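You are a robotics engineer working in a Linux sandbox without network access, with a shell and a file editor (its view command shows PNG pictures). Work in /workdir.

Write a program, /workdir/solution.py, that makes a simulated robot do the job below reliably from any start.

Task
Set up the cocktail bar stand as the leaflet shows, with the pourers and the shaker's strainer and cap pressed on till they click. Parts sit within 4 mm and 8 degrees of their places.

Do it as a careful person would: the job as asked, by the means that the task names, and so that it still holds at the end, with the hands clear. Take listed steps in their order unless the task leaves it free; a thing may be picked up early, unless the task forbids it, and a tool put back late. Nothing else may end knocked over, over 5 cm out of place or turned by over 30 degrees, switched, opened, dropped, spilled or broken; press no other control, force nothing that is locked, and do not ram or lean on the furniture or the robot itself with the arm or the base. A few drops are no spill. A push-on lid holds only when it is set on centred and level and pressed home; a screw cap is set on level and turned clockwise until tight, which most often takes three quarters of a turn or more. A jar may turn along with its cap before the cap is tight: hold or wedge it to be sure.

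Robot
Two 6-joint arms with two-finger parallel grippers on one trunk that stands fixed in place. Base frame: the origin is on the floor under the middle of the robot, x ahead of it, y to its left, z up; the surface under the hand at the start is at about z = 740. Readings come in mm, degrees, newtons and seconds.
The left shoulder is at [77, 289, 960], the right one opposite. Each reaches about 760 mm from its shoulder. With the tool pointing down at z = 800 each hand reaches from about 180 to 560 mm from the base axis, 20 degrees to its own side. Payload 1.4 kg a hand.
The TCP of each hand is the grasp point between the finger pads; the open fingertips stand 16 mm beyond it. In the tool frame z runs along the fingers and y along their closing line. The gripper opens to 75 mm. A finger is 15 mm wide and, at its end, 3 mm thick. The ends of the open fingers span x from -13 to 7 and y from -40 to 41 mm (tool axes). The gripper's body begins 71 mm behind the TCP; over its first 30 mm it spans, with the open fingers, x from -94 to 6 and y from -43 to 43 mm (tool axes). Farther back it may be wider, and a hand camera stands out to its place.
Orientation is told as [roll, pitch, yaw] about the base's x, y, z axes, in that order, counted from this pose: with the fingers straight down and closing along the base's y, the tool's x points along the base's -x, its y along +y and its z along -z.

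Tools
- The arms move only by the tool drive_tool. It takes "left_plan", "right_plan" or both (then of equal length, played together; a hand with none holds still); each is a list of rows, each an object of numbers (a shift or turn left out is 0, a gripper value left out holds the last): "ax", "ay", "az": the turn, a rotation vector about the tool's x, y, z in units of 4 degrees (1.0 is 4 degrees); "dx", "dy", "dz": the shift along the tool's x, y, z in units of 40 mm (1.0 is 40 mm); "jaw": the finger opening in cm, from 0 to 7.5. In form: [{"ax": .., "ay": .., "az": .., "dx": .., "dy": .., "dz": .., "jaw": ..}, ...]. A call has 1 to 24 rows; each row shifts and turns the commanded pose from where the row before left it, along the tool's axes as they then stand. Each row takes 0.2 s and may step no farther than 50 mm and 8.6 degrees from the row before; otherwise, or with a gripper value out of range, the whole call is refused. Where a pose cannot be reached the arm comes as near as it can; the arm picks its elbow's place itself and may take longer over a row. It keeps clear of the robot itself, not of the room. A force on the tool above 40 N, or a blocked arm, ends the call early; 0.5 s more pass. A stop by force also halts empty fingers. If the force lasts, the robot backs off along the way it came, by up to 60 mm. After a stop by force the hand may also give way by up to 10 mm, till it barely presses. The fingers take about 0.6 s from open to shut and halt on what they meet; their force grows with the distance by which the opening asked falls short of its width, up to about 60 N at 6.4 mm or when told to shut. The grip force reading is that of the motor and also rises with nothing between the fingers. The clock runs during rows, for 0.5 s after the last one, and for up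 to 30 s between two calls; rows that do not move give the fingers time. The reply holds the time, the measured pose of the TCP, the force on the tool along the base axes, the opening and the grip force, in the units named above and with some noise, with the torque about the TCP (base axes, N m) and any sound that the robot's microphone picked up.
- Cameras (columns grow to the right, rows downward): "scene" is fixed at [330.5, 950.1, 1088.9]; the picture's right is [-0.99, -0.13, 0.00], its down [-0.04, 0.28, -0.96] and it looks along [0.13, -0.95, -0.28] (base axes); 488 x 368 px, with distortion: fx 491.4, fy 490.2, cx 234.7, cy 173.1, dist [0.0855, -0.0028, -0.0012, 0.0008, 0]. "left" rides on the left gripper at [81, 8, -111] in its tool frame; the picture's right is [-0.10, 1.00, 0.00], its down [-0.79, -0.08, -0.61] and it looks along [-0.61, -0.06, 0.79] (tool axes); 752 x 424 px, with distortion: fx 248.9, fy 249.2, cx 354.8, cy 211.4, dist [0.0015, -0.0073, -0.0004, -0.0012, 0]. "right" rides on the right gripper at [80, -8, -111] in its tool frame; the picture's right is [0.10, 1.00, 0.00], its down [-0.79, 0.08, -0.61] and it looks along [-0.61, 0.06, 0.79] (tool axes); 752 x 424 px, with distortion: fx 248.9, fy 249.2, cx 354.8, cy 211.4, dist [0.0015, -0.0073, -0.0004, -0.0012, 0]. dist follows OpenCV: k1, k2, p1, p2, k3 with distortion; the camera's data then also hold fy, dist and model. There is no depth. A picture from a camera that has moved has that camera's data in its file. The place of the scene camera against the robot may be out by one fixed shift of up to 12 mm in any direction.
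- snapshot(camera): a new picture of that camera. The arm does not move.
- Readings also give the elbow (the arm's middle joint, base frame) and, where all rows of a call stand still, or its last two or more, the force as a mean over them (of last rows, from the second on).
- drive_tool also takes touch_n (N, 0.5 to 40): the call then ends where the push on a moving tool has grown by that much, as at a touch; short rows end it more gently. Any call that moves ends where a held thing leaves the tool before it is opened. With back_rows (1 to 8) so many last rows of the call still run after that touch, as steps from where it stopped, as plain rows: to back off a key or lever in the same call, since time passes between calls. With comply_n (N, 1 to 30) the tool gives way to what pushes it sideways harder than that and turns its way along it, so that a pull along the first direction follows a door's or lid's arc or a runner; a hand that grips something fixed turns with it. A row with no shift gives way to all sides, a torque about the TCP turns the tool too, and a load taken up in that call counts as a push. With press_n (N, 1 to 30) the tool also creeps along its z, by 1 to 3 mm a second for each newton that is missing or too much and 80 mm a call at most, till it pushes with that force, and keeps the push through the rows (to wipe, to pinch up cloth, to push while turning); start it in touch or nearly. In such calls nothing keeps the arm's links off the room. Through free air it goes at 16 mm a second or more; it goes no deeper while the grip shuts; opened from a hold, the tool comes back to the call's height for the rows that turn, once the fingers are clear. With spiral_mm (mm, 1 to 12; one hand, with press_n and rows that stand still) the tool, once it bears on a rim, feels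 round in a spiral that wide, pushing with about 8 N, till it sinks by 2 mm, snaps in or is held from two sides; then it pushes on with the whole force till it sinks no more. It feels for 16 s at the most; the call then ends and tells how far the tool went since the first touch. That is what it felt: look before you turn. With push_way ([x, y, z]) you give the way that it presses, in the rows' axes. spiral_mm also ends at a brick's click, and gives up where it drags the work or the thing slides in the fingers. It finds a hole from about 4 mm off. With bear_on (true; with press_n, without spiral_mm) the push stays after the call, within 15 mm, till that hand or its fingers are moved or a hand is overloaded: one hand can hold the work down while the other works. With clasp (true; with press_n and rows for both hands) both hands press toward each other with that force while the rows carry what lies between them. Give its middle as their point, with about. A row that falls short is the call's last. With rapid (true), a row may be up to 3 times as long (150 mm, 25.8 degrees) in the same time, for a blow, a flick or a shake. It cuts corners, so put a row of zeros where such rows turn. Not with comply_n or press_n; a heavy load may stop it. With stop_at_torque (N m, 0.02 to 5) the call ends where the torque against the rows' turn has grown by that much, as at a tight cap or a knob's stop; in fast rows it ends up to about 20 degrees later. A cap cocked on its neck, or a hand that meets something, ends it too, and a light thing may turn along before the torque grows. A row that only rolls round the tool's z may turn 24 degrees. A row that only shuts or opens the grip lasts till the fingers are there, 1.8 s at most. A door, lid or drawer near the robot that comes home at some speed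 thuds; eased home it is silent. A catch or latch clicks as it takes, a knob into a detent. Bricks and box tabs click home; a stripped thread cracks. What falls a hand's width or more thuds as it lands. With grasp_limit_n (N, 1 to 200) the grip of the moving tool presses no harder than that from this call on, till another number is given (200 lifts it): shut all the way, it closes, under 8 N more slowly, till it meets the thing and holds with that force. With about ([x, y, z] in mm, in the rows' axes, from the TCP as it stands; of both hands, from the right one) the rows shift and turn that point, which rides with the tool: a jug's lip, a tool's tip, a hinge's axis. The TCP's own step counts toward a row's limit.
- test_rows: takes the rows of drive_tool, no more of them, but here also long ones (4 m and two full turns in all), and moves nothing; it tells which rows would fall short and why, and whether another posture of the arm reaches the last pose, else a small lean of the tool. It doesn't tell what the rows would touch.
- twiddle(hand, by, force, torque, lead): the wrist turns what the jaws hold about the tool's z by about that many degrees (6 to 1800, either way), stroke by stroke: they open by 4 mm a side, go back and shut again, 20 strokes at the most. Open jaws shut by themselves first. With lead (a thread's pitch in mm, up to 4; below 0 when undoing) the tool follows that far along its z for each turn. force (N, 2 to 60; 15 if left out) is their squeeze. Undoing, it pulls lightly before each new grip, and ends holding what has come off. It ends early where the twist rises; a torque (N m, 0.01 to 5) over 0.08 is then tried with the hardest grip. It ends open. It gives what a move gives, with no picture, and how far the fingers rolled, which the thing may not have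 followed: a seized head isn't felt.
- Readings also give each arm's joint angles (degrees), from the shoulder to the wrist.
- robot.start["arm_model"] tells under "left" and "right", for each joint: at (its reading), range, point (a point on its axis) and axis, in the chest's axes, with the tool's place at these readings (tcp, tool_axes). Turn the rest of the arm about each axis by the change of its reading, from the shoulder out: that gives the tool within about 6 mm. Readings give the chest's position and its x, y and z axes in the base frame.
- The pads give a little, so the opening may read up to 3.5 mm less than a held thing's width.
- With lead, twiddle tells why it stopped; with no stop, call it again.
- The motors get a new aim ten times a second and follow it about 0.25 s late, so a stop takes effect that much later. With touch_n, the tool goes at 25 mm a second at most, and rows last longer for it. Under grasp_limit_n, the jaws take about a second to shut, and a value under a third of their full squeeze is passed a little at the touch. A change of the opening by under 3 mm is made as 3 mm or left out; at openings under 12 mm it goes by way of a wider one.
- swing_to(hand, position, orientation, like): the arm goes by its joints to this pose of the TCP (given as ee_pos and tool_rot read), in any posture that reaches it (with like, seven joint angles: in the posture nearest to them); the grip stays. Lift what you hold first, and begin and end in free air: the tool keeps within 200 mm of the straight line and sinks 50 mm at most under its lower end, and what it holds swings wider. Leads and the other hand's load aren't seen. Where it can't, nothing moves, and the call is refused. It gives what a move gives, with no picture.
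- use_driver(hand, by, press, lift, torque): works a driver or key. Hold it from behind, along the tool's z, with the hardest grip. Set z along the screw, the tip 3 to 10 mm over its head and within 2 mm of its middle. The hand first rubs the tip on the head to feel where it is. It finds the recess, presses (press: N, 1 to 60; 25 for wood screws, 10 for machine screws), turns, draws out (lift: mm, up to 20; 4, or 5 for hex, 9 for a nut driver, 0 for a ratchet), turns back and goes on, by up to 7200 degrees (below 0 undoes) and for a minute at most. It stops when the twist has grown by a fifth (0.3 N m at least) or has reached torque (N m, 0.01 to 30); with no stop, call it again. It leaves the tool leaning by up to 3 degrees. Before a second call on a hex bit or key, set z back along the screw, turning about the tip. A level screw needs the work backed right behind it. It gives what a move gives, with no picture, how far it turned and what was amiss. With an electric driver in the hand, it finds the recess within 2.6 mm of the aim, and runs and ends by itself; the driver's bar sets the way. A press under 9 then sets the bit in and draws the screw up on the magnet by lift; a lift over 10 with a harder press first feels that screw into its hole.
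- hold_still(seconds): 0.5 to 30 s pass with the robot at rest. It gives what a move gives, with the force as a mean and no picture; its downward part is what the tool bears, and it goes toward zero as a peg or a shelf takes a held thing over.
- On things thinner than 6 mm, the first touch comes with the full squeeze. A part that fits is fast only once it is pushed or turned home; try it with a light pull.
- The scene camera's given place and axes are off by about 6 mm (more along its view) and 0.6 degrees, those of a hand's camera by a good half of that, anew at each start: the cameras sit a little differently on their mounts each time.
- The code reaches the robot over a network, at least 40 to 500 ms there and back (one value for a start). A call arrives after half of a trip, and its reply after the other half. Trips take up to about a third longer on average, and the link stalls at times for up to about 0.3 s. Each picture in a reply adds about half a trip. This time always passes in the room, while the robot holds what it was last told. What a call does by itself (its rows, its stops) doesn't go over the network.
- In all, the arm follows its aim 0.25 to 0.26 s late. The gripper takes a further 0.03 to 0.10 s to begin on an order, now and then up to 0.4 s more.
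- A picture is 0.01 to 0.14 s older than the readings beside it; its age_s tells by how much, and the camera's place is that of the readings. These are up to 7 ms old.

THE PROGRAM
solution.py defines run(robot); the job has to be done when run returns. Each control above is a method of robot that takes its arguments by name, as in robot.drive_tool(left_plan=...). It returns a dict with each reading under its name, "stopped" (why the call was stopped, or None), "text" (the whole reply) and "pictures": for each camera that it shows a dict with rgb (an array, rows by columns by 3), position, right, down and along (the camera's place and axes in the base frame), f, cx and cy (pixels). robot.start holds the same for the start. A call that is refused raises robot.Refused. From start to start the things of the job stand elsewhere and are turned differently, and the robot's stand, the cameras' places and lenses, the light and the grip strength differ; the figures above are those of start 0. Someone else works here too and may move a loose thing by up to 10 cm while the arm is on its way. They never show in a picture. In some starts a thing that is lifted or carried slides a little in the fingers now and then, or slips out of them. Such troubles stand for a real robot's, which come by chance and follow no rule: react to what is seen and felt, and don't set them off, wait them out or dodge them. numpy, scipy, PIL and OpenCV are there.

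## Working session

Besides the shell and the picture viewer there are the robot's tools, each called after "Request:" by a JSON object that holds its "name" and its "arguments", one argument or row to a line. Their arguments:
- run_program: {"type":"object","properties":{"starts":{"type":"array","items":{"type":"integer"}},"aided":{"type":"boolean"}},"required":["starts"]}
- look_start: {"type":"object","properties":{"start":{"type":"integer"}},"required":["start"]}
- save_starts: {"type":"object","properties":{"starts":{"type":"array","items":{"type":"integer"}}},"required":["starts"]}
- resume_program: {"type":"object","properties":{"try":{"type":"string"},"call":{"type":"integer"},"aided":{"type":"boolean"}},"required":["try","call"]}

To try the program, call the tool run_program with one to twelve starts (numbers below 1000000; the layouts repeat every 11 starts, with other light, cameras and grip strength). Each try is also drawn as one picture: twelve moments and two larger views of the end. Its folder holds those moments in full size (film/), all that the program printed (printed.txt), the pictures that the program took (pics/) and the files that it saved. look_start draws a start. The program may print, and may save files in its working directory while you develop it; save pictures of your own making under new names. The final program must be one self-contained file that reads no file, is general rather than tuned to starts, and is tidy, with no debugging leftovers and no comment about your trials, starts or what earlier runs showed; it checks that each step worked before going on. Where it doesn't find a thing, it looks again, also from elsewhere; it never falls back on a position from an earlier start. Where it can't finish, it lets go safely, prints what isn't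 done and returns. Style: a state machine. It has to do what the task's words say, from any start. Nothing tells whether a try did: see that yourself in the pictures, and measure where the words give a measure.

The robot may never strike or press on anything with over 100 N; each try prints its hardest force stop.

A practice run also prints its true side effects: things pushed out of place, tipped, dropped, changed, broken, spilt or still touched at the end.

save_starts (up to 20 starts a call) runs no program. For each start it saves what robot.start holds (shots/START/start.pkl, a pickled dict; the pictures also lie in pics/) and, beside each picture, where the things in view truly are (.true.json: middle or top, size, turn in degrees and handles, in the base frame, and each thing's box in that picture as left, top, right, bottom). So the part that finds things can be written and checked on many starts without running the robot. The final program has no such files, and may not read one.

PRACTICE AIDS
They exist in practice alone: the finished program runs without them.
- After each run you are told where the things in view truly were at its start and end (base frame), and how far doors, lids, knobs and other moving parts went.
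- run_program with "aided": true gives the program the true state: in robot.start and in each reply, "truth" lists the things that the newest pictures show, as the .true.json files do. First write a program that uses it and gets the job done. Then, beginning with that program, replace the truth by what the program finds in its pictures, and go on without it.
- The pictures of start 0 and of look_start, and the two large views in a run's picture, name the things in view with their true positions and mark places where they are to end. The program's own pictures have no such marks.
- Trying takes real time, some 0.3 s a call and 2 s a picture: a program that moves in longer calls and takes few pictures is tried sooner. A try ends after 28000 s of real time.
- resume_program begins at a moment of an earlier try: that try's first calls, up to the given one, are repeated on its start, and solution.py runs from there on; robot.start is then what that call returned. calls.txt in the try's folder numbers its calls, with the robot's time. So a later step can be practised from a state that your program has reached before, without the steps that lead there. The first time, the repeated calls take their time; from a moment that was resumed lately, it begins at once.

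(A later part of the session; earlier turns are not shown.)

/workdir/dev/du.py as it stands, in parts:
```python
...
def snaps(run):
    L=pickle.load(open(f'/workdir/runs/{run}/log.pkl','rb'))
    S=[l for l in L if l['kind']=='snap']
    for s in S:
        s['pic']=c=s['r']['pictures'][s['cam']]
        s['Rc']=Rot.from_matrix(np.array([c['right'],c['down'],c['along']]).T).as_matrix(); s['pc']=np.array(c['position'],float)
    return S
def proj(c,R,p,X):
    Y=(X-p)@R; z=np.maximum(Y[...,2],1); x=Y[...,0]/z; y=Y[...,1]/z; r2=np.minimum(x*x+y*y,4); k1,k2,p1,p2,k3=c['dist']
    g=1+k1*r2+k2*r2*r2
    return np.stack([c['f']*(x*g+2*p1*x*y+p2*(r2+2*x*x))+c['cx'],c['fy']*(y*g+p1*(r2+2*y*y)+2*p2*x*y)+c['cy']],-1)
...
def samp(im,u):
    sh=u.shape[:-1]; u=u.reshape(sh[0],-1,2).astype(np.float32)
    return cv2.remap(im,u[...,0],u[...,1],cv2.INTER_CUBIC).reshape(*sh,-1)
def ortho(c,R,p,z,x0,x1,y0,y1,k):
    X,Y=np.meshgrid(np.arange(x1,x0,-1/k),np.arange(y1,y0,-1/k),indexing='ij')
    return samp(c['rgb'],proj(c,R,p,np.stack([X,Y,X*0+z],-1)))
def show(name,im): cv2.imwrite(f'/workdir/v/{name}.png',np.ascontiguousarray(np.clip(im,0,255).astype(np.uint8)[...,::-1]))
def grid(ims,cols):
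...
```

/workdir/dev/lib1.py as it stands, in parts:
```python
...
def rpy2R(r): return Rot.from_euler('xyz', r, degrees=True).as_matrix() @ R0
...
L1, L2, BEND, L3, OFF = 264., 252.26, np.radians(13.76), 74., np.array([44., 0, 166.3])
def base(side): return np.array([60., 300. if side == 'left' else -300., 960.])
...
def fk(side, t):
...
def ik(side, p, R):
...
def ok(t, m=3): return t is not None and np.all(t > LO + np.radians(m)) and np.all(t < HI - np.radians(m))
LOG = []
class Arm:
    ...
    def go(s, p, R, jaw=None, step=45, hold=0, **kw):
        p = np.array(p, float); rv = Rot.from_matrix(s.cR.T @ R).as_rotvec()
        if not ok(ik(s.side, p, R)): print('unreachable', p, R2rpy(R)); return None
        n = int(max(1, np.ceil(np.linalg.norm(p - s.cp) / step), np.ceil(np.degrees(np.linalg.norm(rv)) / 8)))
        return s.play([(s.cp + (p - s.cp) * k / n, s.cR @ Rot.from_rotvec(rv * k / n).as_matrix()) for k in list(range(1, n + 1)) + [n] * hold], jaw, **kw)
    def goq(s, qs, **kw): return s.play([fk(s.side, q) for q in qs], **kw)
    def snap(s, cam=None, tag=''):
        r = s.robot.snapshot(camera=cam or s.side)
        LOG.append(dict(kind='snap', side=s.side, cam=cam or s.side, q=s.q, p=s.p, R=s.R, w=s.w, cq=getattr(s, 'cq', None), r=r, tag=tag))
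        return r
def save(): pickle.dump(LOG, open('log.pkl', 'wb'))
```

View /workdir/v/a.png

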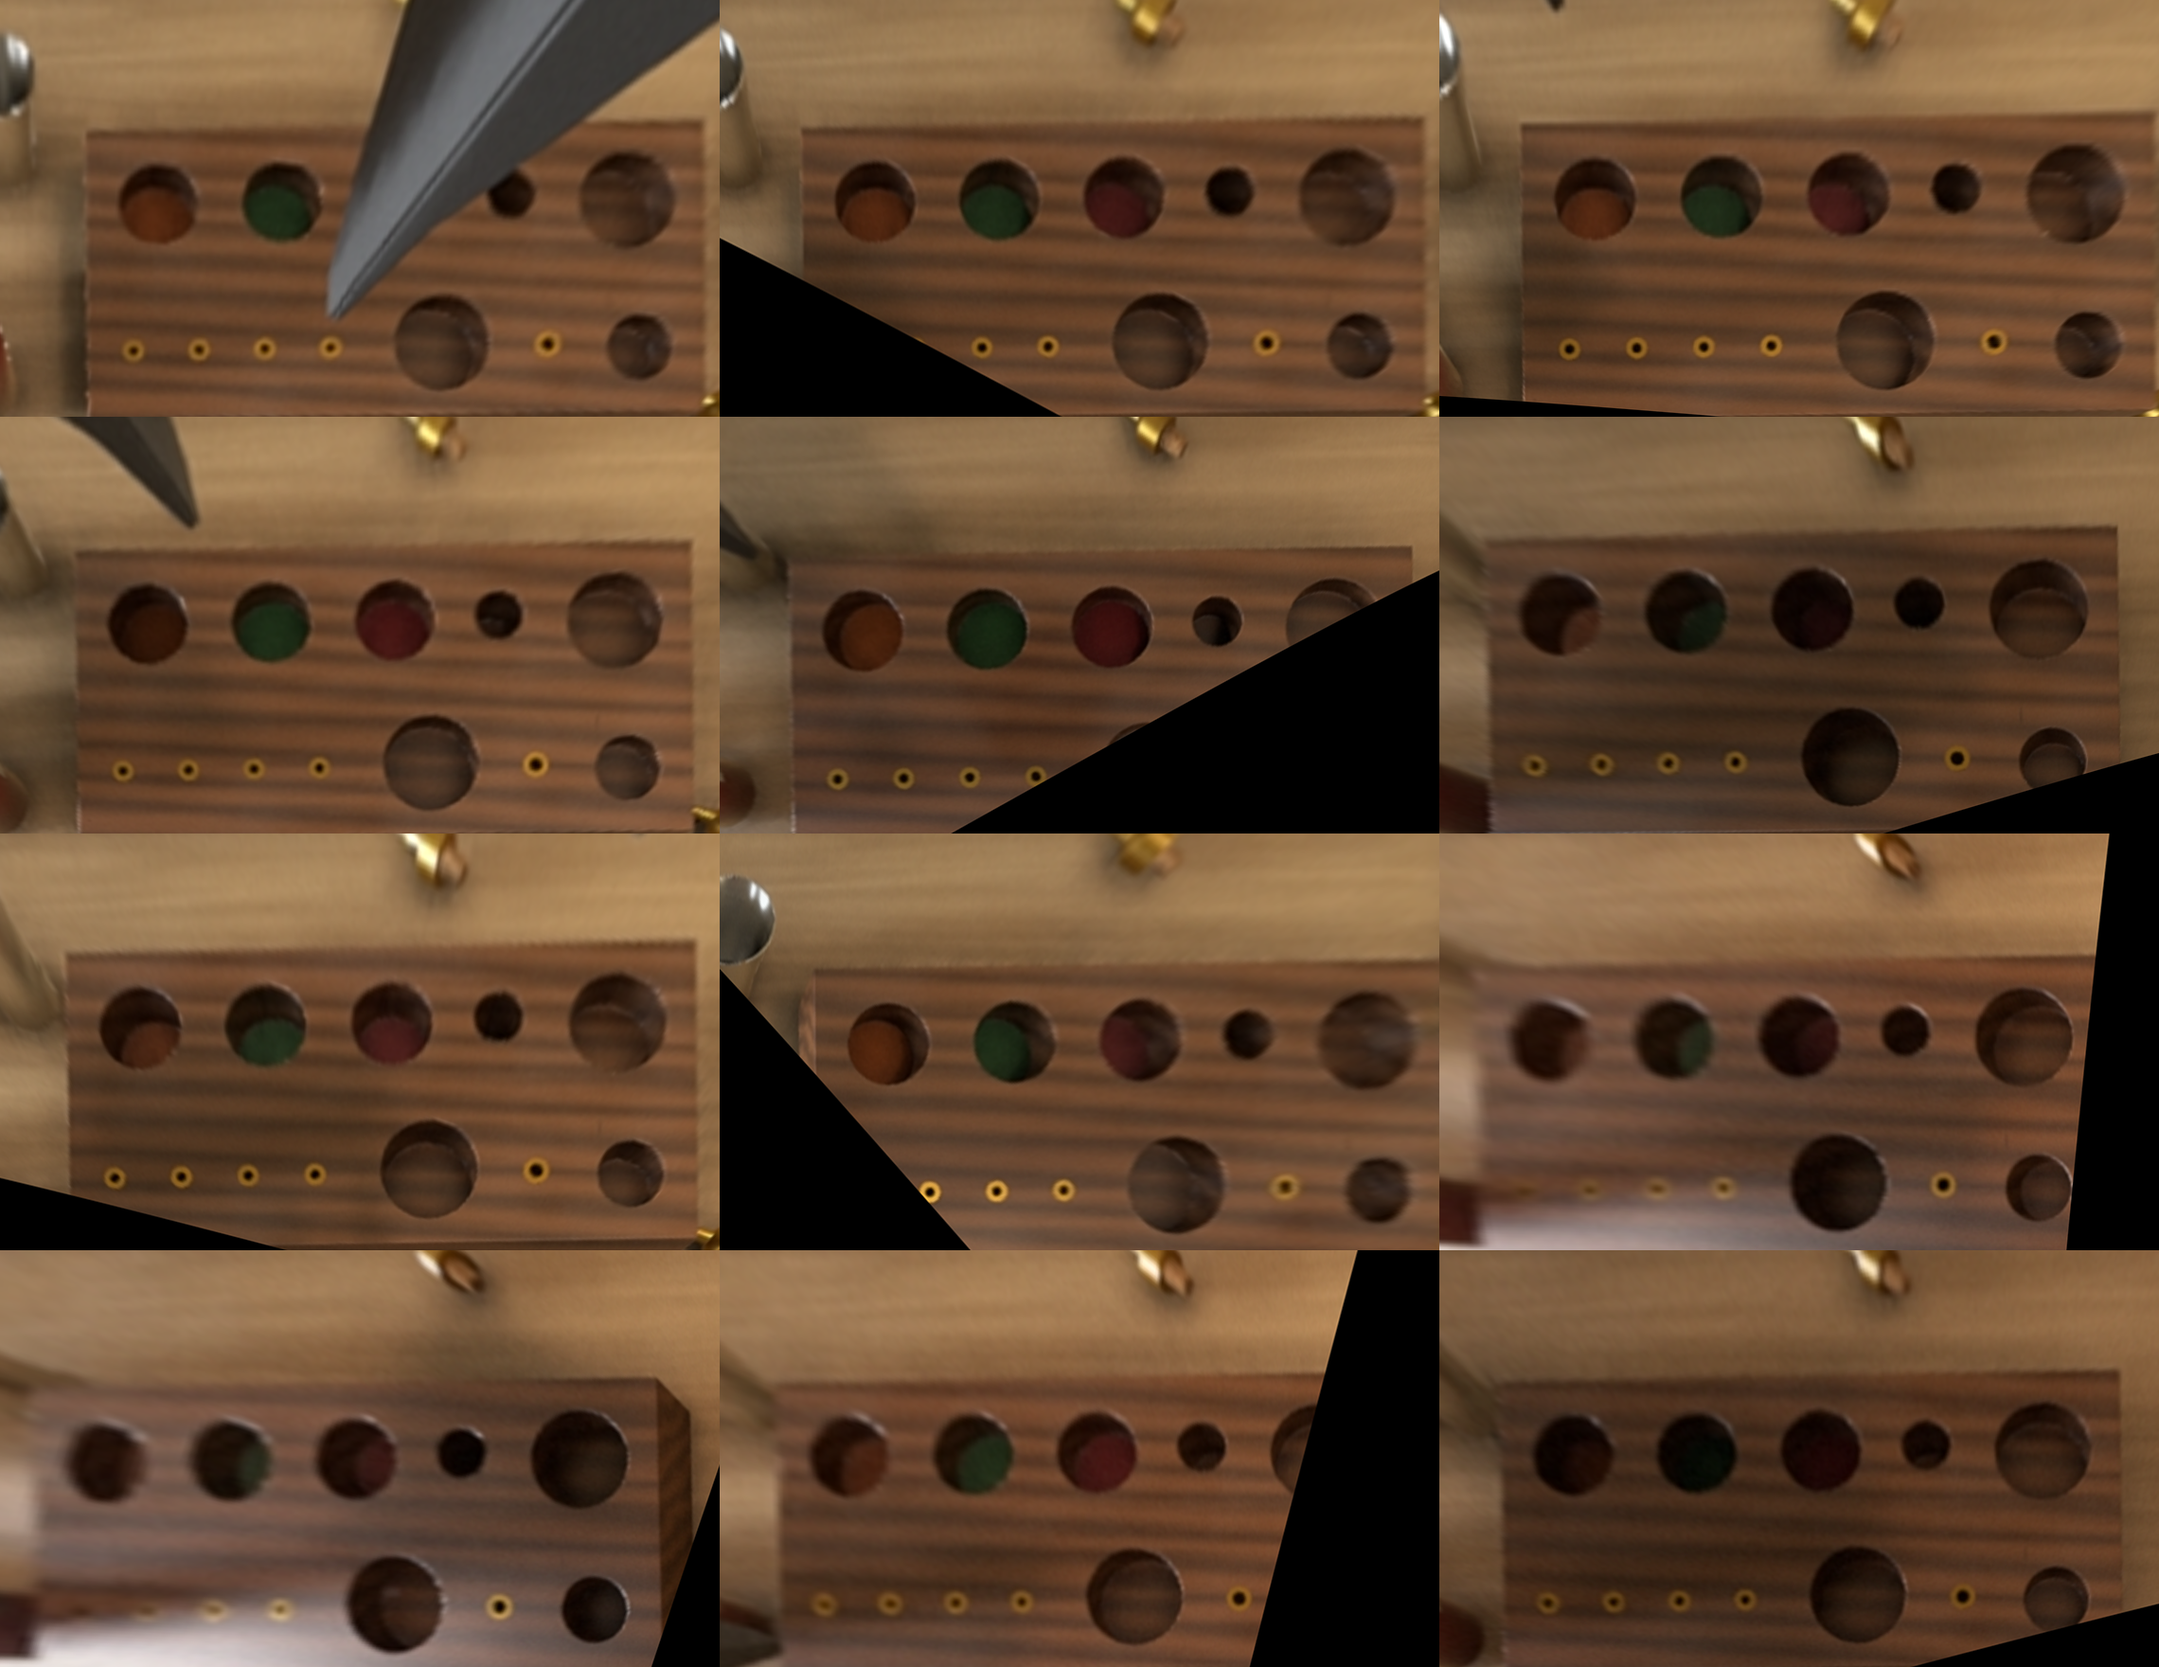

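```bash
cd /workdir/dev; cat > fitstand.py <<'E'
from du import *
from scipy.optimize import least_squares
run=sys.argv[1]; S=snaps(run); R,P,_,_=pickle.load(open(f'ba_{run}.pkl','rb'))
H=np.array([[37,123,20.7],[37,59,20.7],[37,-5.6,20.7],[39,-60,12.3],[35.5,-120,24.6],[-37,-23.6,24.6],[-40,-126,16.8],
 [-39,136,5.3],[-39,102,5.3],[-39,68,5.3],[-39,34,5.3],[-39,-79,6.4]])
box=np.array([75.,-75,160,-160]); pose=np.array([458,141,770,np.radians(.9)])
masks={}
for side in('left','right'):
    st=np.array([s['pic']['rgb'].astype(np.float32).mean(2) for s in S if s['cam']==side])
    m=(np.percentile(st,60,axis=0)<85).astype(np.uint8); m[:165]=0; m[:,:150]=0; m[:,600:]=0
    for tri in ([[(280,168),(325,330),(180,330)],[(412,170),(410,330),(545,330)]] if side=='left' else [[(292,172),(300,330),(150,330)],[(425,172),(385,330),(535,330)]]): cv2.fillPoly(m,[np.array(tri)],1)
    masks[side]=1-cv2.dilate(m,np.ones((13,13)))
def curves(H,box):
    X=[];T=[];I=[]
    for k,(u,v,r) in enumerate(H):
        a=np.arange(0,1,1/(40 if r>8 else 16))*2*np.pi
        X.append(np.c_[u+r*np.cos(a),v+r*np.sin(a),0*a]);T.append(np.c_[np.cos(a),np.sin(a),0*a]);I+=[k]*len(a)
    t=np.linspace(.03,.97,40)
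    for k in range(4):
        if k<2: X.append(np.c_[t*0+box[k],(t-.5)*310,t*0]);T.append(np.tile([1-2*k,0,0.],(40,1)))
        else: X.append(np.c_[(t-.5)*146,t*0+box[k],t*0]);T.append(np.tile([0,5-2*k,0.],(40,1)))
        I+=[12+k]*40
    return np.vstack(X),np.vstack(T),np.array(I)
Rs=Rot.from_euler('z',pose[3]).as_matrix()
# cameras in the stand frame
Rr=[Rs.T@r for r in R];Pr=[Rs.T@(p-pose[:3]) for p in P]
def probe(s,R,p,X,N,I,rad):
    c=s['pic'];u=proj(c,R,p,X);t=proj(c,R,p,X+np.cross(N,[0,0,.1]))-u;t/=np.linalg.norm(t,axis=1,keepdims=True);n=t[:,::-1]*[1,-1]
    n*=np.sign(((proj(c,R,p,X+.1*N)-u)*n).sum(1))[:,None]
    o=np.arange(-rad-1,rad+1.01,.25);g=samp(s['f'],u[:,None]+o[None,:,None]*n[:,None])
    d=(g[:,4:]-g[:,:-4]);o=o[2:-2]
    sc=d.mean(2)*np.where((I>=7)&(I<12),-1,1)[:,None]
    sc=np.where((I<3)[:,None]|(I>=12)[:,None],np.linalg.norm(d,axis=2)/1.7,sc)
    k=np.clip((sc*np.exp(-.5*(o/rad)**2)).argmax(1),1,len(o)-2);r=np.arange(len(k))
    for _ in range(3): k=np.clip(k+(sc[r,k+1]>sc[r,k]).astype(int)-(sc[r,k-1]>sc[r,k]),1,len(o)-2)
    a,b,cc=sc[r,k-1],sc[r,k],sc[r,k+1];off=o[k]+.25*np.clip(.5*(a-cc)/np.minimum(a-2*b+cc,-1e-6),-1,1)
    ui=np.round(u).astype(int);good=(ui[:,0]>5)&(ui[:,0]<746)&(ui[:,1]>5)&(ui[:,1]<418)
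    good&=masks[s['cam']][np.clip(ui[:,1],0,423),np.clip(ui[:,0],0,751)]>0
    good&=(np.linalg.norm(X-p,axis=1)<430)
    return u+off[:,None]*n,n,good*np.clip((b-4)/10,0,1)
for s in S: s['f']=cv2.GaussianBlur(s['pic']['rgb'].astype(np.float32),(0,0),.5)
def cam(v,R,p): return R@Rot.from_rotvec(v[:3]).as_matrix(),p+v[3:]
for it,rad in enumerate([8,6,4,3,2,2,1.5,1.5,1.5,1.5]):
    X,N,I=curves(H,box);M=[]
    for i,s in enumerate(S):
        for _ in range(2):
            m,n,w=probe(s,Rr[i],Pr[i],X,N,I,rad)
            if rad>3: w=w*((I<7)|(I>11))
            f=lambda v:np.r_[w*((proj(s['pic'],*cam(v,Rr[i],Pr[i]),X)-m)*n).sum(1),v/[.02,.02,.02,5,5,5]*(rad/2)]
            r=least_squares(f,np.zeros(6),x_scale=[.004]*3+[1]*3,loss='cauchy',f_scale=max(.3,rad/6));Rr[i],Pr[i]=cam(r.x,Rr[i],Pr[i])
        M.append((m,n,w));s['rms']=np.median(np.abs(r.fun[:-6][w>.5]));s['n']=(w>.5).sum()
    if it>1:
        def g(v):
            X=curves(v[:36].reshape(12,3),v[36:])[0]
            return np.concatenate([w*((proj(s['pic'],Rr[i],Pr[i],X)-m)*n).sum(1) for i,(s,(m,n,w)) in enumerate(zip(S,M))])
        v=least_squares(g,np.r_[H.ravel(),box],loss='cauchy',f_scale=.3).x;H=v[:36].reshape(12,3);box=v[36:]
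    print(it,np.mean([s['rms'] for s in S]))
print(H,box);print([(s['n'],round(s['rms'],2)) for s in S][:54:3])
pickle.dump((H,box,Rr,Pr,[s['n'] for s in S]),open(f'st_{run}.pkl','wb'))
X,Y=np.meshgrid(np.arange(90,-90,-.2),np.arange(175,-175,-.2),indexing='ij');G=np.stack([X,Y,0*X],-1)
O=np.array([samp(S[i]['pic']['rgb'],proj(S[i]['pic'],Rr[i],Pr[i],G)) for i in range(1,27)]).astype(np.float32);O[O.sum(-1)==0]=np.nan
show('a',np.nan_to_num(np.nanmedian(O,0))*1.5)
E
time python3 fitstand.py 007_start4 2>&1 | grep -v Warn
```

```text
  return _methods._mean(a, axis=axis, dtype=dtype,
  ret = ret.dtype.type(ret / rcount)
0 nan
1 nan
Traceback (most recent call last):
  File "/workdir/dev/fitstand.py", line 56, in <module>
    v=least_squares(g,np.r_[H.ravel(),box],loss='cauchy',f_scale=.3).x;H=v[:36].reshape(12,3);box=v[36:]
      ~~~~~~~~~~~~~^^^^^^^^^^^^^^^^^^^^^^^^^^^^^^^^^^^^^^^^^^^^^^^^^
  File "/workdir/dev/fitstand.py", line 55, in g
    return np.concatenate([w*((proj(s['pic'],Rr[i],Pr[i],X)-m)*n).sum(1) for i,(s,(m,n,w)) in enumerate(zip(S,M))])
                               ~~~~~~~~~~~~~~~~~~~~~~~~~~~~^~
ValueError: operands could not be broadcast together with shapes (568,2) (520,2) 
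real	0m3.793s
user	0m3.616s
sys	0m0.358s
```

View /workdir/v/a.png

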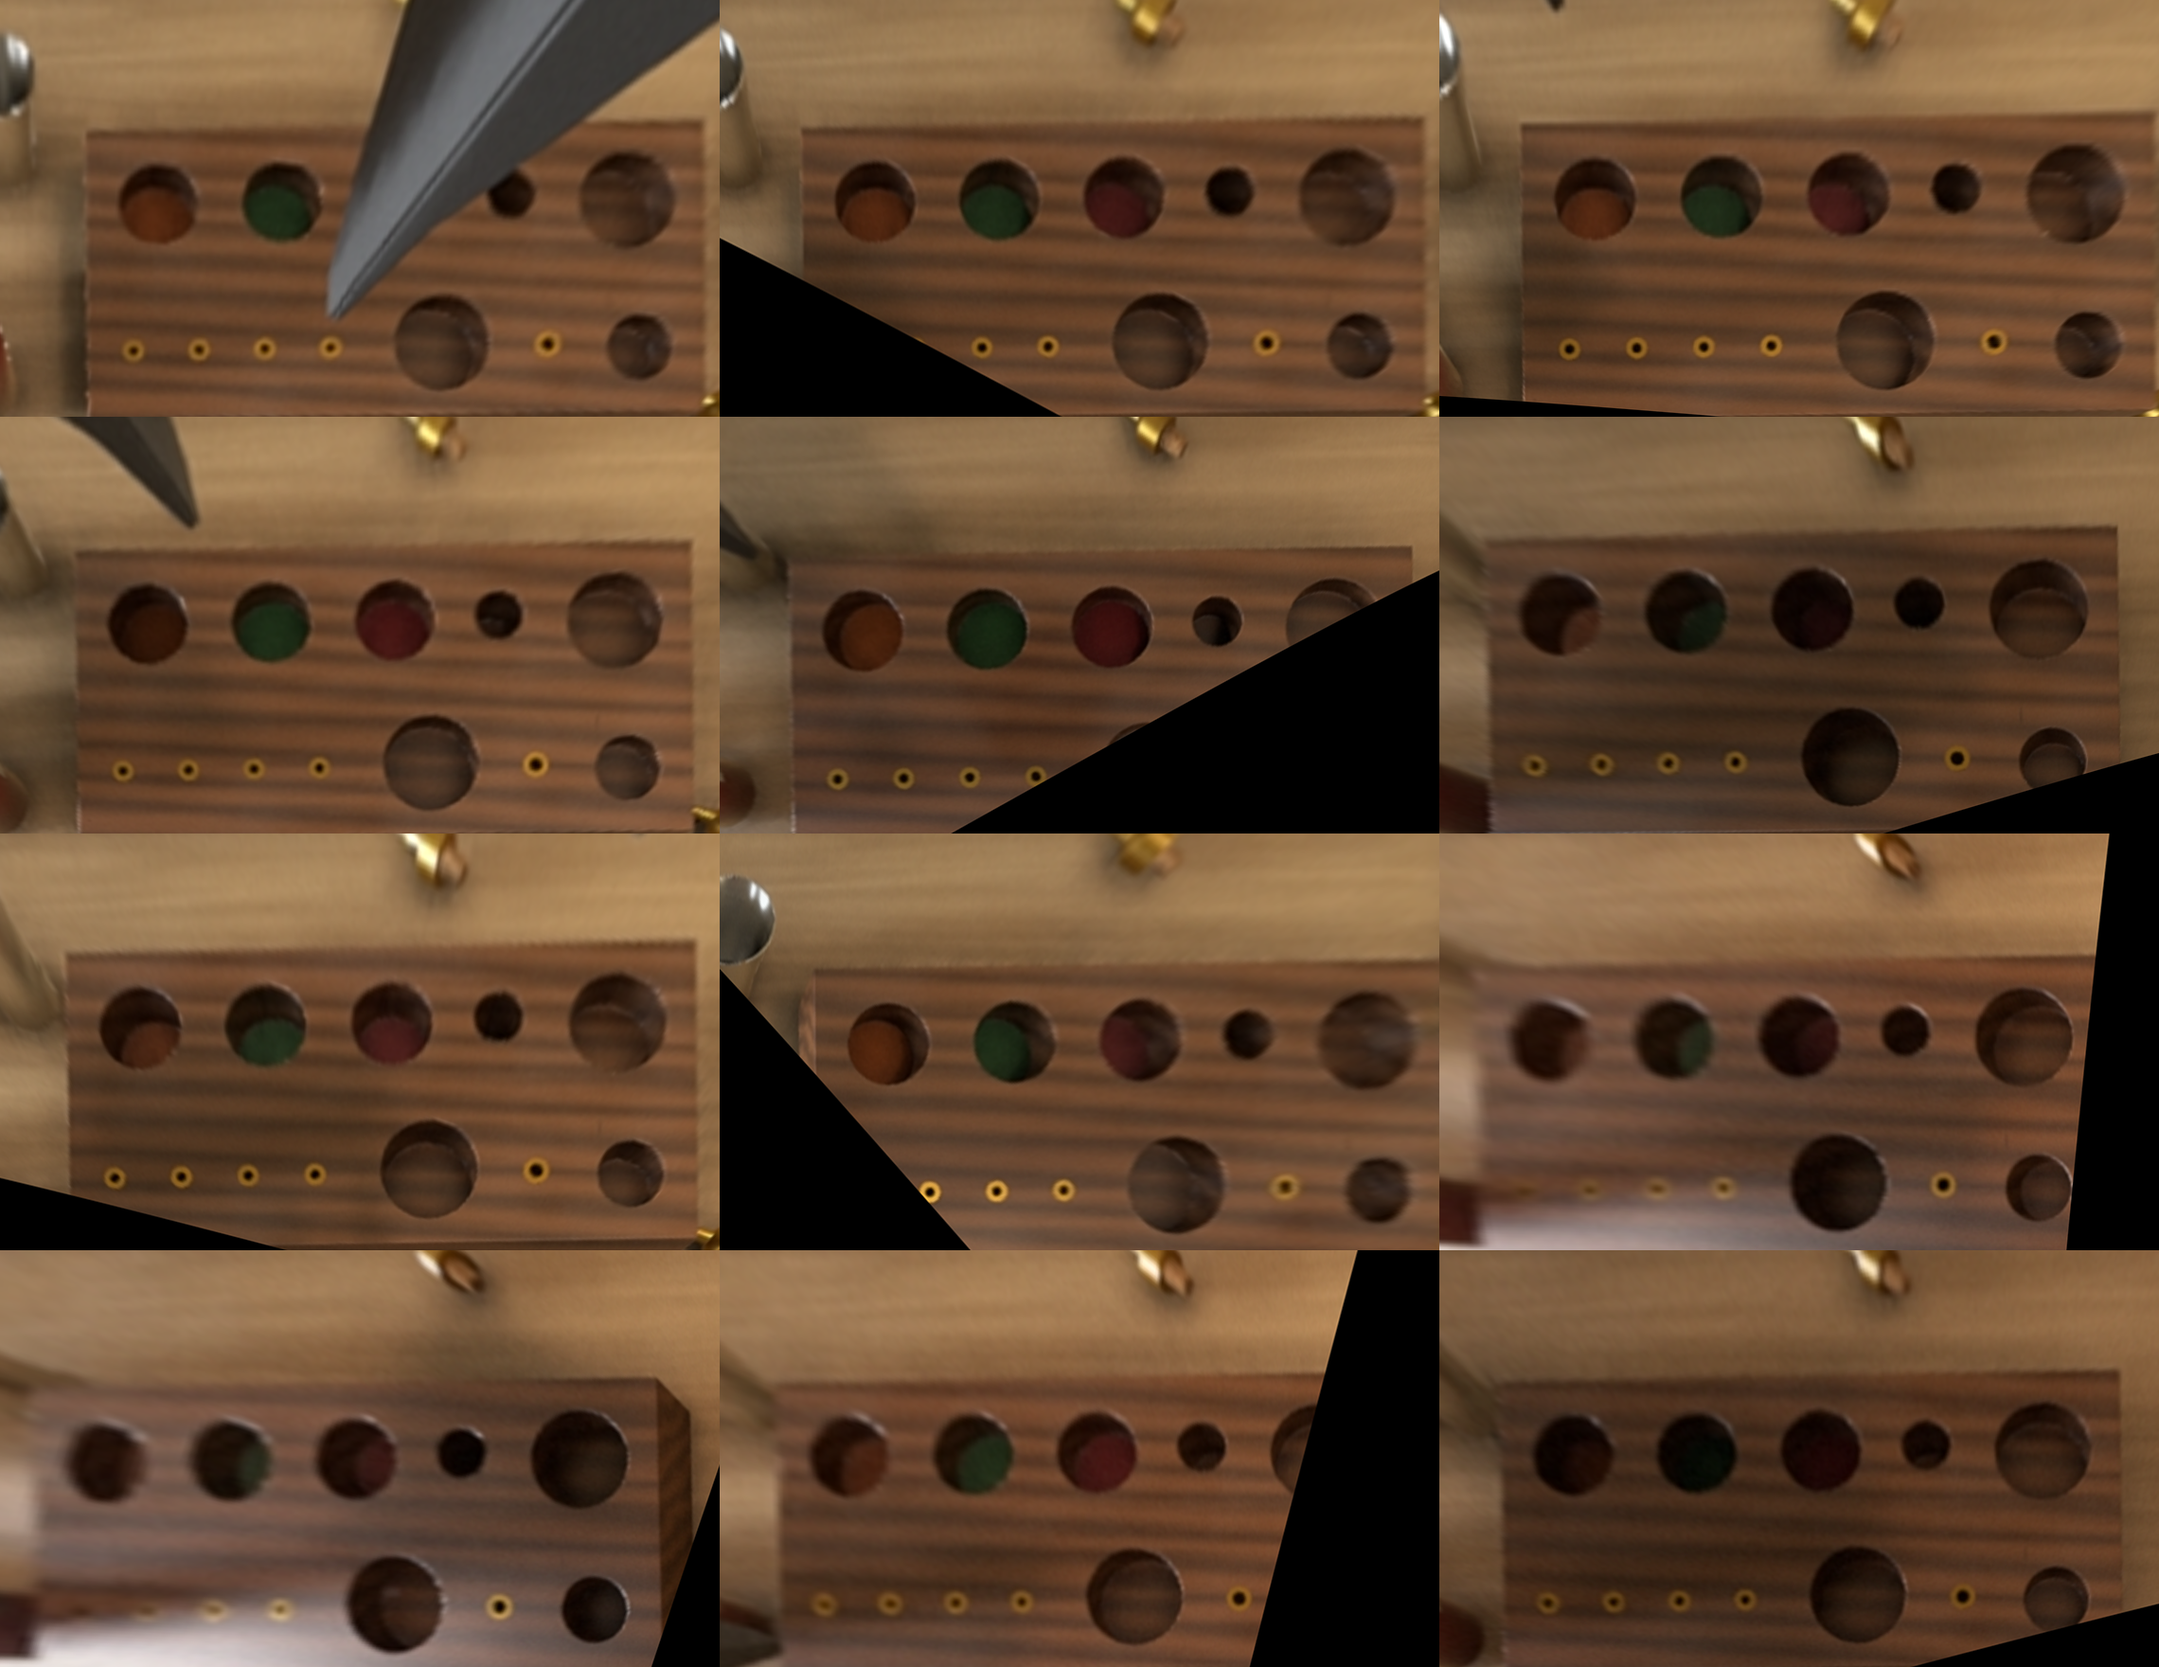

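```bash
cd /workdir/dev; cat > t.py <<'E'
from du import *
S=snaps('007_start4'); R,P,X,_=pickle.load(open('ba_007_start4.pkl','rb'))
m=(abs(X[:,0]-457)<70)&(abs(X[:,1]-141)<150); print(np.sort(X[m,2]).round(0))
for z in (768,772,776,780):
    O=np.array([ortho(S[i]['pic'],R[i],P[i],z,360,560,-40,320,1) for i in range(1,54)]).astype(np.float32);O[O.sum(-1)==0]=np.nan
    o=np.nan_to_num(np.nanmedian(O,0)); print(z,np.abs(np.diff(o[30:170,30:330],axis=1)).mean())
    if z==772: show('b',cv2.resize(o,None,fx=2.5,fy=2.5)*1.4)
E
python3 t.py 2>&1 | grep -v Warn
```

```text
[749. 757. 757. 761. 762. 765. 765. 767. 767. 767. 767. 768. 768. 768. 769. 770. 770. 770. 770. 772. 772. 772. 773. 773. 773. 773. 774. 774. 774. 774. 774. 774. 774.
 775. 775. 775. 775. 775. 775. 775. 776. 776. 776. 776. 776. 776. 776. 776. 776. 776. 776. 777. 777. 777. 777. 777. 777. 777. 777. 777. 777. 777. 777. 777. 777. 777.
 777. 777. 777. 777. 777. 777. 777. 777. 777. 777. 777. 778. 778. 778. 778. 778. 778. 778. 778. 778. 778. 778. 778. 778. 778. 778. 778. 778. 778. 778. 778. 778. 778.
 778. 778. 778. 778. 778. 778. 778. 778. 778. 778. 779. 779. 779. 779. 779. 779. 779. 779. 779. 779. 779. 779. 779. 779. 779. 779. 779. 779. 779. 779. 779. 779. 779.
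 779. 779. 779. 779. 779. 779. 779. 779. 779. 779. 779. 779. 779. 779. 779. 779. 779. 779. 779. 779. 779. 779. 779. 779. 779. 779. 779. 779. 779. 779. 779. 779. 779.
 779. 779. 779. 779. 779. 780. 780. 780. 780. 780. 780. 780. 780. 780. 780. 780. 780. 780. 780. 780. 780. 780. 780. 780. 780. 780. 780. 780. 780. 780. 780. 780. 780.
 780. 780. 780. 780. 780. 780. 780. 780. 780. 780. 780. 780. 780. 780. 780. 781. 781. 781. 781. 781. 781. 781. 781. 781. 781. 781. 781. 781. 781. 781. 781. 781. 781.
 781. 781. 781. 781. 781. 781. 781. 781. 781. 781. 782. 782. 782. 782. 782. 782. 782. 782. 782. 782. 782. 783. 783. 784. 785. 787. 787. 790. 794.]
768 1.0733397
772 1.0895803
776 1.1787665
780 1.3020744
```

View /workdir/v/b.png

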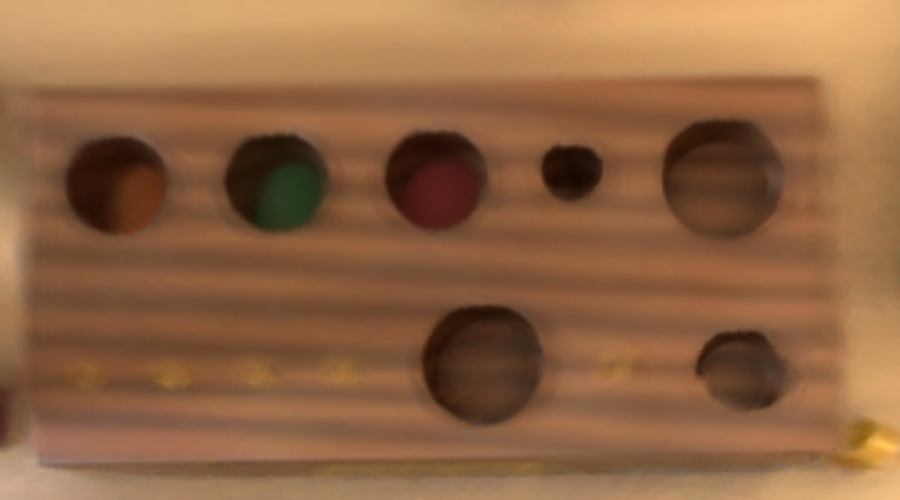

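```bash
cd /workdir/dev; python3 - <<'E'
import re
s=open('fitstand.py').read()
s=s.replace("40 if r>8 else 16","40 if k<7 else 16")
s=s.replace("pose=np.array([458,141,770,np.radians(.9)])","pose=np.array([448.5,147.5,779.5,np.radians(.7)]);H*=.97;box*=.97")
s=s.replace("print(it,np.mean","print(it,np.nanmean").replace("cv2.imwrite","cv2.imwrite")
s=s.replace("np.arange(90,-90,-.2),np.arange(175,-175,-.2)","np.arange(90,-90,-.3),np.arange(175,-175,-.3)")
open('fitstand.py','w').write(s)
E
time python3 fitstand.py 007_start4 2>&1 | grep -v -i "Warn\|_mean\|ret ="
```

```text
0 0.2524007504023692
1 0.24187744369087397
2 0.23258129448626103
3 0.16719130532342036
4 0.15795664708262777
5 0.15198304866675463
6 0.14893066688822731
7 0.14795077564772072
8 0.14665857536926086
9 0.14609785769611464
[[  35.96  119.22   19.87]
 [  35.9    56.89   19.8 ]
 [  35.92   -5.43   19.8 ]
 [  37.9   -58.04   11.87]
 [  33.97 -116.4    23.82]
 [ -36.01  -22.78   23.85]
 [ -39.89 -122.13   16.12]
 [ 113.2   131.53  148.72]
 [  70.63  226.22  154.63]
 [ -12.5   -67.16    3.5 ]
 [ -42.03  -94.92 -125.12]
 [-189.29 -217.   -150.95]] [  73.58  -71.94  155.48 -155.36]
[(np.int64(206), np.float64(0.16)), (np.int64(355), np.float64(0.16)), (np.int64(398), np.float64(0.13)), (np.int64(395), np.float64(0.14)), (np.int64(226), np.float64(0.2)), (np.int64(368), np.float64(0.15)), (np.int64(397), np.float64(0.12)), (np.int64(244), np.float64(0.17)), (np.int64(300), np.float64(0.17)), (np.int64(1), np.float64(0.0)), (np.int64(294), np.float64(0.16)), (np.int64(283), np.float64(0.15)), (np.int64(282), np.float64(0.14)), (np.int64(250), np.float64(0.18)), (np.int64(333), np.float64(0.14)), (np.int64(351), np.float64(0.14)), (np.int64(305), np.float64(0.16)), (np.int64(307), np.float64(0.14))]
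real	0m33.332s
user	0m51.949s
sys	0m1.567s
```

View /workdir/v/a.png

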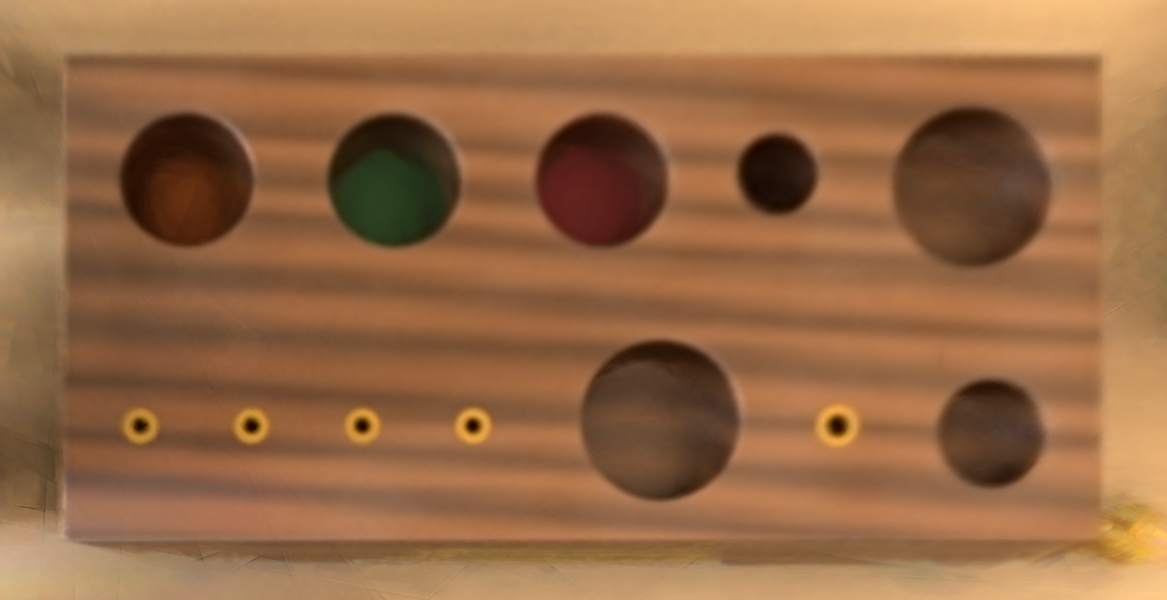

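```bash
cd /workdir/dev; python3 - <<'E'
s=open('fitstand.py').read()
a=s.index("H=np.array"); b=s.index("masks={}")
s=s[:a]+"""H=np.array([[36,122.8,20.4],[36,58.6,20.4],[36,-5.6,20.4],[38,-59.8,12.2],[34,-119.8,24.5],[-38,-23.5,24.5],[-42,-125.8,16.6],
 [-40,136.8,5.5],[-40,102.5,5.5],[-40,68.4,5.5],[-40,34.1,5.5],[-40,-78.5,6.5]])
box=np.array([75.,-75,160,-160]); pose=np.array([449.3,147.5,779.5,np.radians(.7)])
"""+s[b:]
s=s.replace("Pr=[Rs.T@(p-pose[:3]) for p in P]","Pr=[1.03*Rs.T@(p-pose[:3]) for p in P]")
s=s.replace("if it>1:","if it>4:").replace("v=least_squares(g,np.r_[H.ravel(),box],loss='cauchy',f_scale=.3).x","v0=np.r_[H.ravel(),box];v=v0+least_squares(lambda d:g(v0+d),0*v0,loss='cauchy',f_scale=.3).x")
s=s[:s.index("X,Y=np.meshgrid")].replace("print([(s['n'],round(s['rms'],2)) for s in S][:54:3])","")
open('fitstand.py','w').write(s)
E
python3 fitstand.py 007_start4 2>&1 | grep -v -i "Warn\|_mean\|ret ="| tail -14
cat > fitarm.py <<'E'
from du import *
from scipy.optimize import least_squares
run=sys.argv[1]; S=snaps(run); H,box,Rr,Pr,N=pickle.load(open(f'st_{run}.pkl','rb'))
for s,r,p,n in zip(S,Rr,Pr,N): s['Rr'],s['Pr'],s['n']=r,p,n
for i,s in enumerate(S): s['dq']=s['q']-S[i-1]['q']
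S=[s for s in S if s['n']>200 and s['cq'] is not None]
def mount(side):
    sg=1 if side=='left' else -1
    r=np.array([-.0985*sg,.9951,0]);a=np.array([-.6089,-.0597*sg,.791]);return Rot.from_matrix(np.array([r,np.cross(a,r),a]).T).as_matrix(),np.array([80.3,7.6*sg,-110.4])
def levers(side,q):
    # gravity torque per joint from point masses
    def pot(t):
        p,R=fk(side,t); P=t[1]+t[2]+t[3]
        e=L1*np.cos(t[1]); f=e+L2*np.cos(t[1]+t[2]-BEND); c=(p+R@[-38,0,-120])[2]-960
        return 9.81e-3*(1.2*e*.5+1.0*(e+f)/2+.45*f+1.2*c)
    return np.array([-(pot(q+1e-4*d)-pot(q))/1e-4 for d in np.eye(6)])
for s in S: s['tau']=levers(s['side'],s['q']); s['q']=ik(s['side'],s['p'],s['R'])
def model(v,s,use):
    w=v[4:][(s['side']=='right')*36:][:36].reshape(6,6)*use[:,None]
    dq=w[0]+w[1]*s['tau']+w[2]*np.tanh(s['tau']/.1)+w[3]*np.degrees(s['cq']-s['q'])+w[4]*np.sign(s['dq'])
    p,R=fk(s['side'],s['q']+np.radians(dq));Rm,pm=mount(s['side'])
    return R@Rm@Rot.from_rotvec(np.radians(w[5,:3])).as_matrix(),p+R@(pm+w[5,3:])
pri=np.array([[2.]*6,[.5,.3,.3,1,1,1],[1.]*6,[1.]*6,[.5]*6,[.5]*3+[3]*3])
for use in([1,0,0,0,0,1],[1,1,0,0,0,1],[1,1,1,0,0,1],[1,1,0,1,0,1],[1,1,0,0,1,1],[1,1,1,1,1,1]):
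    use=np.array(use)
    def res(v):
        Rs=Rot.from_euler('z',v[3],degrees=True).as_matrix();o=[]
        for s in S:
            R,p=model(v,s,use)
            o.append(np.r_[Rot.from_matrix(Rs@s['Rr']@R.T).as_rotvec(degrees=True),Rs@s['Pr']+v[:3]-p,(R@s['Rr'].T@-s['Pr']+p-v[:3])])
        return np.array(o)
    f=lambda v:np.r_[(res(v)/[.15,.15,.15,1e3,1e3,1e3,.4,.4,.4]).ravel(),v[4:]/np.tile(pri.ravel(),2)]
    r=least_squares(f,np.r_[450,147,770,.7,np.zeros(72)],loss='soft_l1');e=res(r.x)
    print(use,r.x[:4],'rms',np.sqrt((e**2).mean(0)))
    if use.sum() in(3,6): print(r.x[4:].reshape(12,6)[np.tile(use,2)>0])
print(np.array([s['tau'] for s in S]).min(0),np.array([s['tau'] for s in S]).max(0))
E
python3 fitarm.py 007_start4
```

```text
8 0.15239559345925918
9 0.15397567749935887
[[  36.15  122.75   20.48]
 [  36.04   58.55   20.4 ]
 [  36.03   -5.65   20.4 ]
 [  38.07  -59.81   12.23]
 [  34.01 -119.86   24.54]
 [ -38.12  -23.55   24.56]
 [ -42.12 -125.77   16.59]
 [ -39.71  136.73    5.32]
 [ -39.73  102.6     5.35]
 [ -39.74   68.44    5.37]
 [ -39.82   34.28    5.38]
 [ -39.83  -77.86    6.28]] [  74.9   -75.12  159.94 -159.94]
[1 0 0 0 0 1] [447.43 149.12 768.64  -0.25] rms [0.22 0.23 0.18 1.35 1.22 1.74 0.93 1.24 1.01]
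[1 1 0 0 0 1] [443.79 151.13 775.8    0.02] rms [0.2  0.23 0.17 1.29 1.12 1.65 1.05 1.08 1.  ]
[[-0.08 -2.05  1.51  0.29 -0.05  2.61]
 [ 0.    0.1  -0.07  0.28  0.28  0.24]
 [-0.27  0.16  0.18  3.1   1.14 -8.49]
 [-0.58 -0.37 -0.23  1.86  0.43  0.81]
 [ 0.    0.09 -0.07  0.93 -1.08  0.27]
 [ 0.11 -0.19 -0.28  1.24  3.11 -1.02]]
[1 1 1 0 0 1] [443.73 151.46 775.42   0.07] rms [0.2  0.22 0.17 1.27 1.13 1.64 1.05 1.07 1.01]
[1 1 0 1 0 1] [445.3  150.57 774.94  -0.16] rms [0.18 0.2  0.1  0.89 0.8  1.26 0.42 0.58 0.69]
[1 1 0 0 1 1] [446.19 149.72 774.4   -0.1 ] rms [0.19 0.19 0.11 0.88 0.84 1.45 0.46 0.49 0.81]
[1 1 1 1 1 1] [446.52 149.75 773.9   -0.12] rms [0.15 0.17 0.09 0.8  0.7  1.08 0.36 0.44 0.72]
[[-0.27 -0.98  0.02  0.14  0.    2.59]
 [-0.    0.08  0.12  0.25 -0.65  0.03]
 [ 0.   -0.23  0.   -0.04  0.14  0.31]
 [ 0.02 -0.13 -0.03  0.01  0.06  0.28]
 [-0.17  0.06 -0.    0.   -0.11 -0.18]
 [-0.25  0.14  0.16  3.03  1.25 -7.76]
 [-0.52  0.21  0.18  1.19  0.07  0.85]
 [ 0.    0.07 -0.15  1.22 -0.43  0.03]
 [ 0.    0.05  0.05  0.26 -0.01  0.28]
 [-0.31 -0.17  0.02  0.12 -0.09  0.16]
 [-0.08  0.12 -0.01 -0.08 -0.01 -0.09]
 [-0.12 -0.12 -0.08  1.12  0.63 -1.79]]
[-0.    3.48  5.31  0.01 -0.23 -0.02] [ 0.   12.68  6.04  0.82  0.27  0.02]
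```

```bash
cd /workdir; cat >> dev/lib1.py <<'E'
def Rz(a): return Rot.from_euler('z', a, degrees=True).as_matrix()
def jgo(A, t, jaw=None, speed=6):
    t0 = ik(A.side, A.cp, A.cR); n = max(1, int(np.ceil(np.degrees(np.abs(t - t0).sum()) / speed)))
    return A.goq([t0 + (t - t0) * min(k / n, 1) for k in range(1, n + 2)], jaw=jaw)
E
cat > dev/e4.py <<'E'
def run(robot):
    rng = np.random.default_rng(2)
    L, R = Arm(robot, 'left'), Arm(robot, 'right')
    T = robot.start['truth'] + [dict(name='cap', centre=[300, -405, 752])]
    # fingers against the wall
    for A, y in ((L, 250), (R, -250)):
        jgo(A, ik(A.side, [480, y, 1100], rpy2R([0, -75, 0])))
        for w in (75, 60, 45, 30, 15, 0, 75):
            A.go(A.cp, A.cR, jaw=w, hold=3); A.snap(tag='finger')
    # the left hand seen by the right
    jgo(R, ik('right', [330, -140, 1040], Rz(75) @ rpy2R([0, -45, 0])))
    for yaw in (0, -45, -90, -135, 45):
        for z in (930,):
            t = ik('left', [330, 60, z], Rz(yaw) @ rpy2R([0, 0, 0]))
            if not ok(t): continue
            jgo(L, t); R.snap(tag='hand'); LOG[-1]['other'] = L.p, L.R, L.q, L.w
    L.go(L.cp, L.cR, jaw=0, hold=3)
    for yaw in (0, -90):
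        jgo(L, ik('left', [330, 60, 930], Rz(yaw) @ rpy2R([0, 0, 0]))); R.snap(tag='hand'); LOG[-1]['other'] = L.p, L.R, L.q, L.w
    jgo(L, ik('left', [300, 300, 960], rpy2R([0, 0, 0])), jaw=75)
    jgo(R, ik('right', [280, -350, 980], rpy2R([0, 0, 0])))
    obst = [(np.array(t['centre'][:2]), t.get('foot_top_z', [0, 770])[1]) for t in T]
    for t in T:
        c = np.array(t['centre'], float); A = L if c[1] > 50 else R
        if t['name'] == 'olive pick' and c[1] < -120 and c[0] > 500: continue
        got = []
        for _ in range(4000):
            az = np.degrees(np.arctan2(*(c - base(A.side))[1::-1]))
            Rr = Rz(az + rng.uniform(-60, 60)) @ rpy2R([rng.uniform(-10, 10), -rng.uniform(5, 45), 0])
            big = t.get('size', [0, 0, 0])[2]
            cam = c - rng.uniform(140, 170) * (1 + big / 400) * (Rr @ [-np.sin(np.radians(14)), 0, np.cos(np.radians(14))])
            p = cam - Rr @ [80, 0, -111]; q = ik(A.side, p, Rr)
            if not ok(q, 5) or cam[0] < 200: continue
            pts = [p + Rr @ v for v in ([0, 0, 16], [80, 0, -111], [-90, 0, -71], [-45, 0, -30], [30, 0, -111])]
            if any(P[2] < 800 or any(np.linalg.norm(P[:2] - o) < 85 and P[2] < h + 28 for o, h in obst) for P in pts): continue
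            got.append((p, Rr))
            if len(got) == 4: break
        print(t['name'], len(got))
        for p, Rr in got:
            up = p.copy(); up[2] = max(p[2], 935)
            while not ok(ik(A.side, up, Rr)) and up[2] > p[2]: up[2] -= 5
            jgo(A, ik(A.side, up, Rr), speed=9); A.go(p, Rr, hold=1); A.snap(tag=t['name']); LOG[-1]['c'] = c; A.go(up, Rr)
    save()
E
cat dev/lib1.py dev/e4.py > solution.py
```

```text
(no output)
```

Request:
{"name": "run_program", "arguments": {
  "starts": [4],
  "aided": true
}}

```text
start 4: the program ran to its end; ended at 436 s after 280 calls; force stops 0; side effects: none; picture: runs/008_start4/film.png
truly, at the start (base frame, mm): orange bitters bottle middle [427.0, 520.0, 787.0], turned -104.0 degrees; green bitters bottle middle [507.0, 527.0, 787.0], turned 113.0 degrees; red bitters bottle middle [405.0, 371.0, 787.0], turned 85.0 degrees; olive pick middle [462.0, -247.0, 789.0], turned -93.0 degrees; olive pick middle [460.0, -291.0, 789.0], turned -93.0 degrees; olive pick middle [523.0, -98.0, 789.0], turned -93.0 degrees; olive pick middle [519.0, -143.0, 789.0], turned -93.0 degrees; steel stirrer middle [519.0, -205.0, 819.0], turned -93.0 degrees; wooden muddler middle [514.0, -272.0, 815.0], turned -93.0 degrees; olive jar middle [325.0, 481.0, 774.0], turned -80.0 degrees; steel jigger middle [536.0, 354.0, 765.0], turned 171.0 degrees; shaker tin middle [204.0, -236.0, 790.0], turned 161.0 degrees; brass pourer middle [606.0, 120.0, 750.0], turned 52.0 degrees; brass pourer middle [308.0, 95.0, 750.0], turned -106.0 degrees; brass pourer middle [385.0, -39.0, 750.0], turned 66.0 degrees; shaker strainer middle [600.0, -115.0, 762.0], turned -104.0 degrees
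truly, at the end (base frame, mm): orange bitters bottle middle [427.0, 520.0, 787.0], turned -104.0 degrees; green bitters bottle middle [507.0, 527.0, 787.0], turned 113.0 degrees; red bitters bottle middle [405.0, 371.0, 787.0], turned 85.0 degrees; olive pick middle [462.0, -247.0, 789.0], turned -93.0 degrees; olive pick middle [460.0, -291.0, 789.0], turned -93.0 degrees; olive pick middle [523.0, -98.0, 789.0], turned -93.0 degrees; olive pick middle [519.0, -143.0, 789.0], turned -93.0 degrees; steel stirrer middle [518.0, -210.0, 818.0], turned -96.0 degrees; wooden muddler middle [514.0, -272.0, 815.0], turned -93.0 degrees; olive jar middle [325.0, 481.0, 774.0], turned -80.0 degrees; steel jigger middle [536.0, 354.0, 765.0], turned 171.0 degrees; shaker tin middle [204.0, -236.0, 790.0], turned 161.0 degrees; brass pourer middle [606.0, 120.0, 750.0], turned 52.0 degrees; brass pourer middle [308.0, 95.0, 750.0], turned -106.0 degrees; brass pourer middle [385.0, -39.0, 750.0], turned 66.0 degrees; shaker strainer middle [600.0, -115.0, 762.0], turned -104.0 degrees
orange bitters bottle 4
green bitters bottle 4
red bitters bottle 4
olive pick 3
olive pick 4
olive pick 4
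steel stirrer 0
wooden muddler 0
olive jar 4
steel jigger 4
shaker tin 4
brass pourer 4
brass pourer 4
brass pourer 4
shaker strainer 4
cap 4
```

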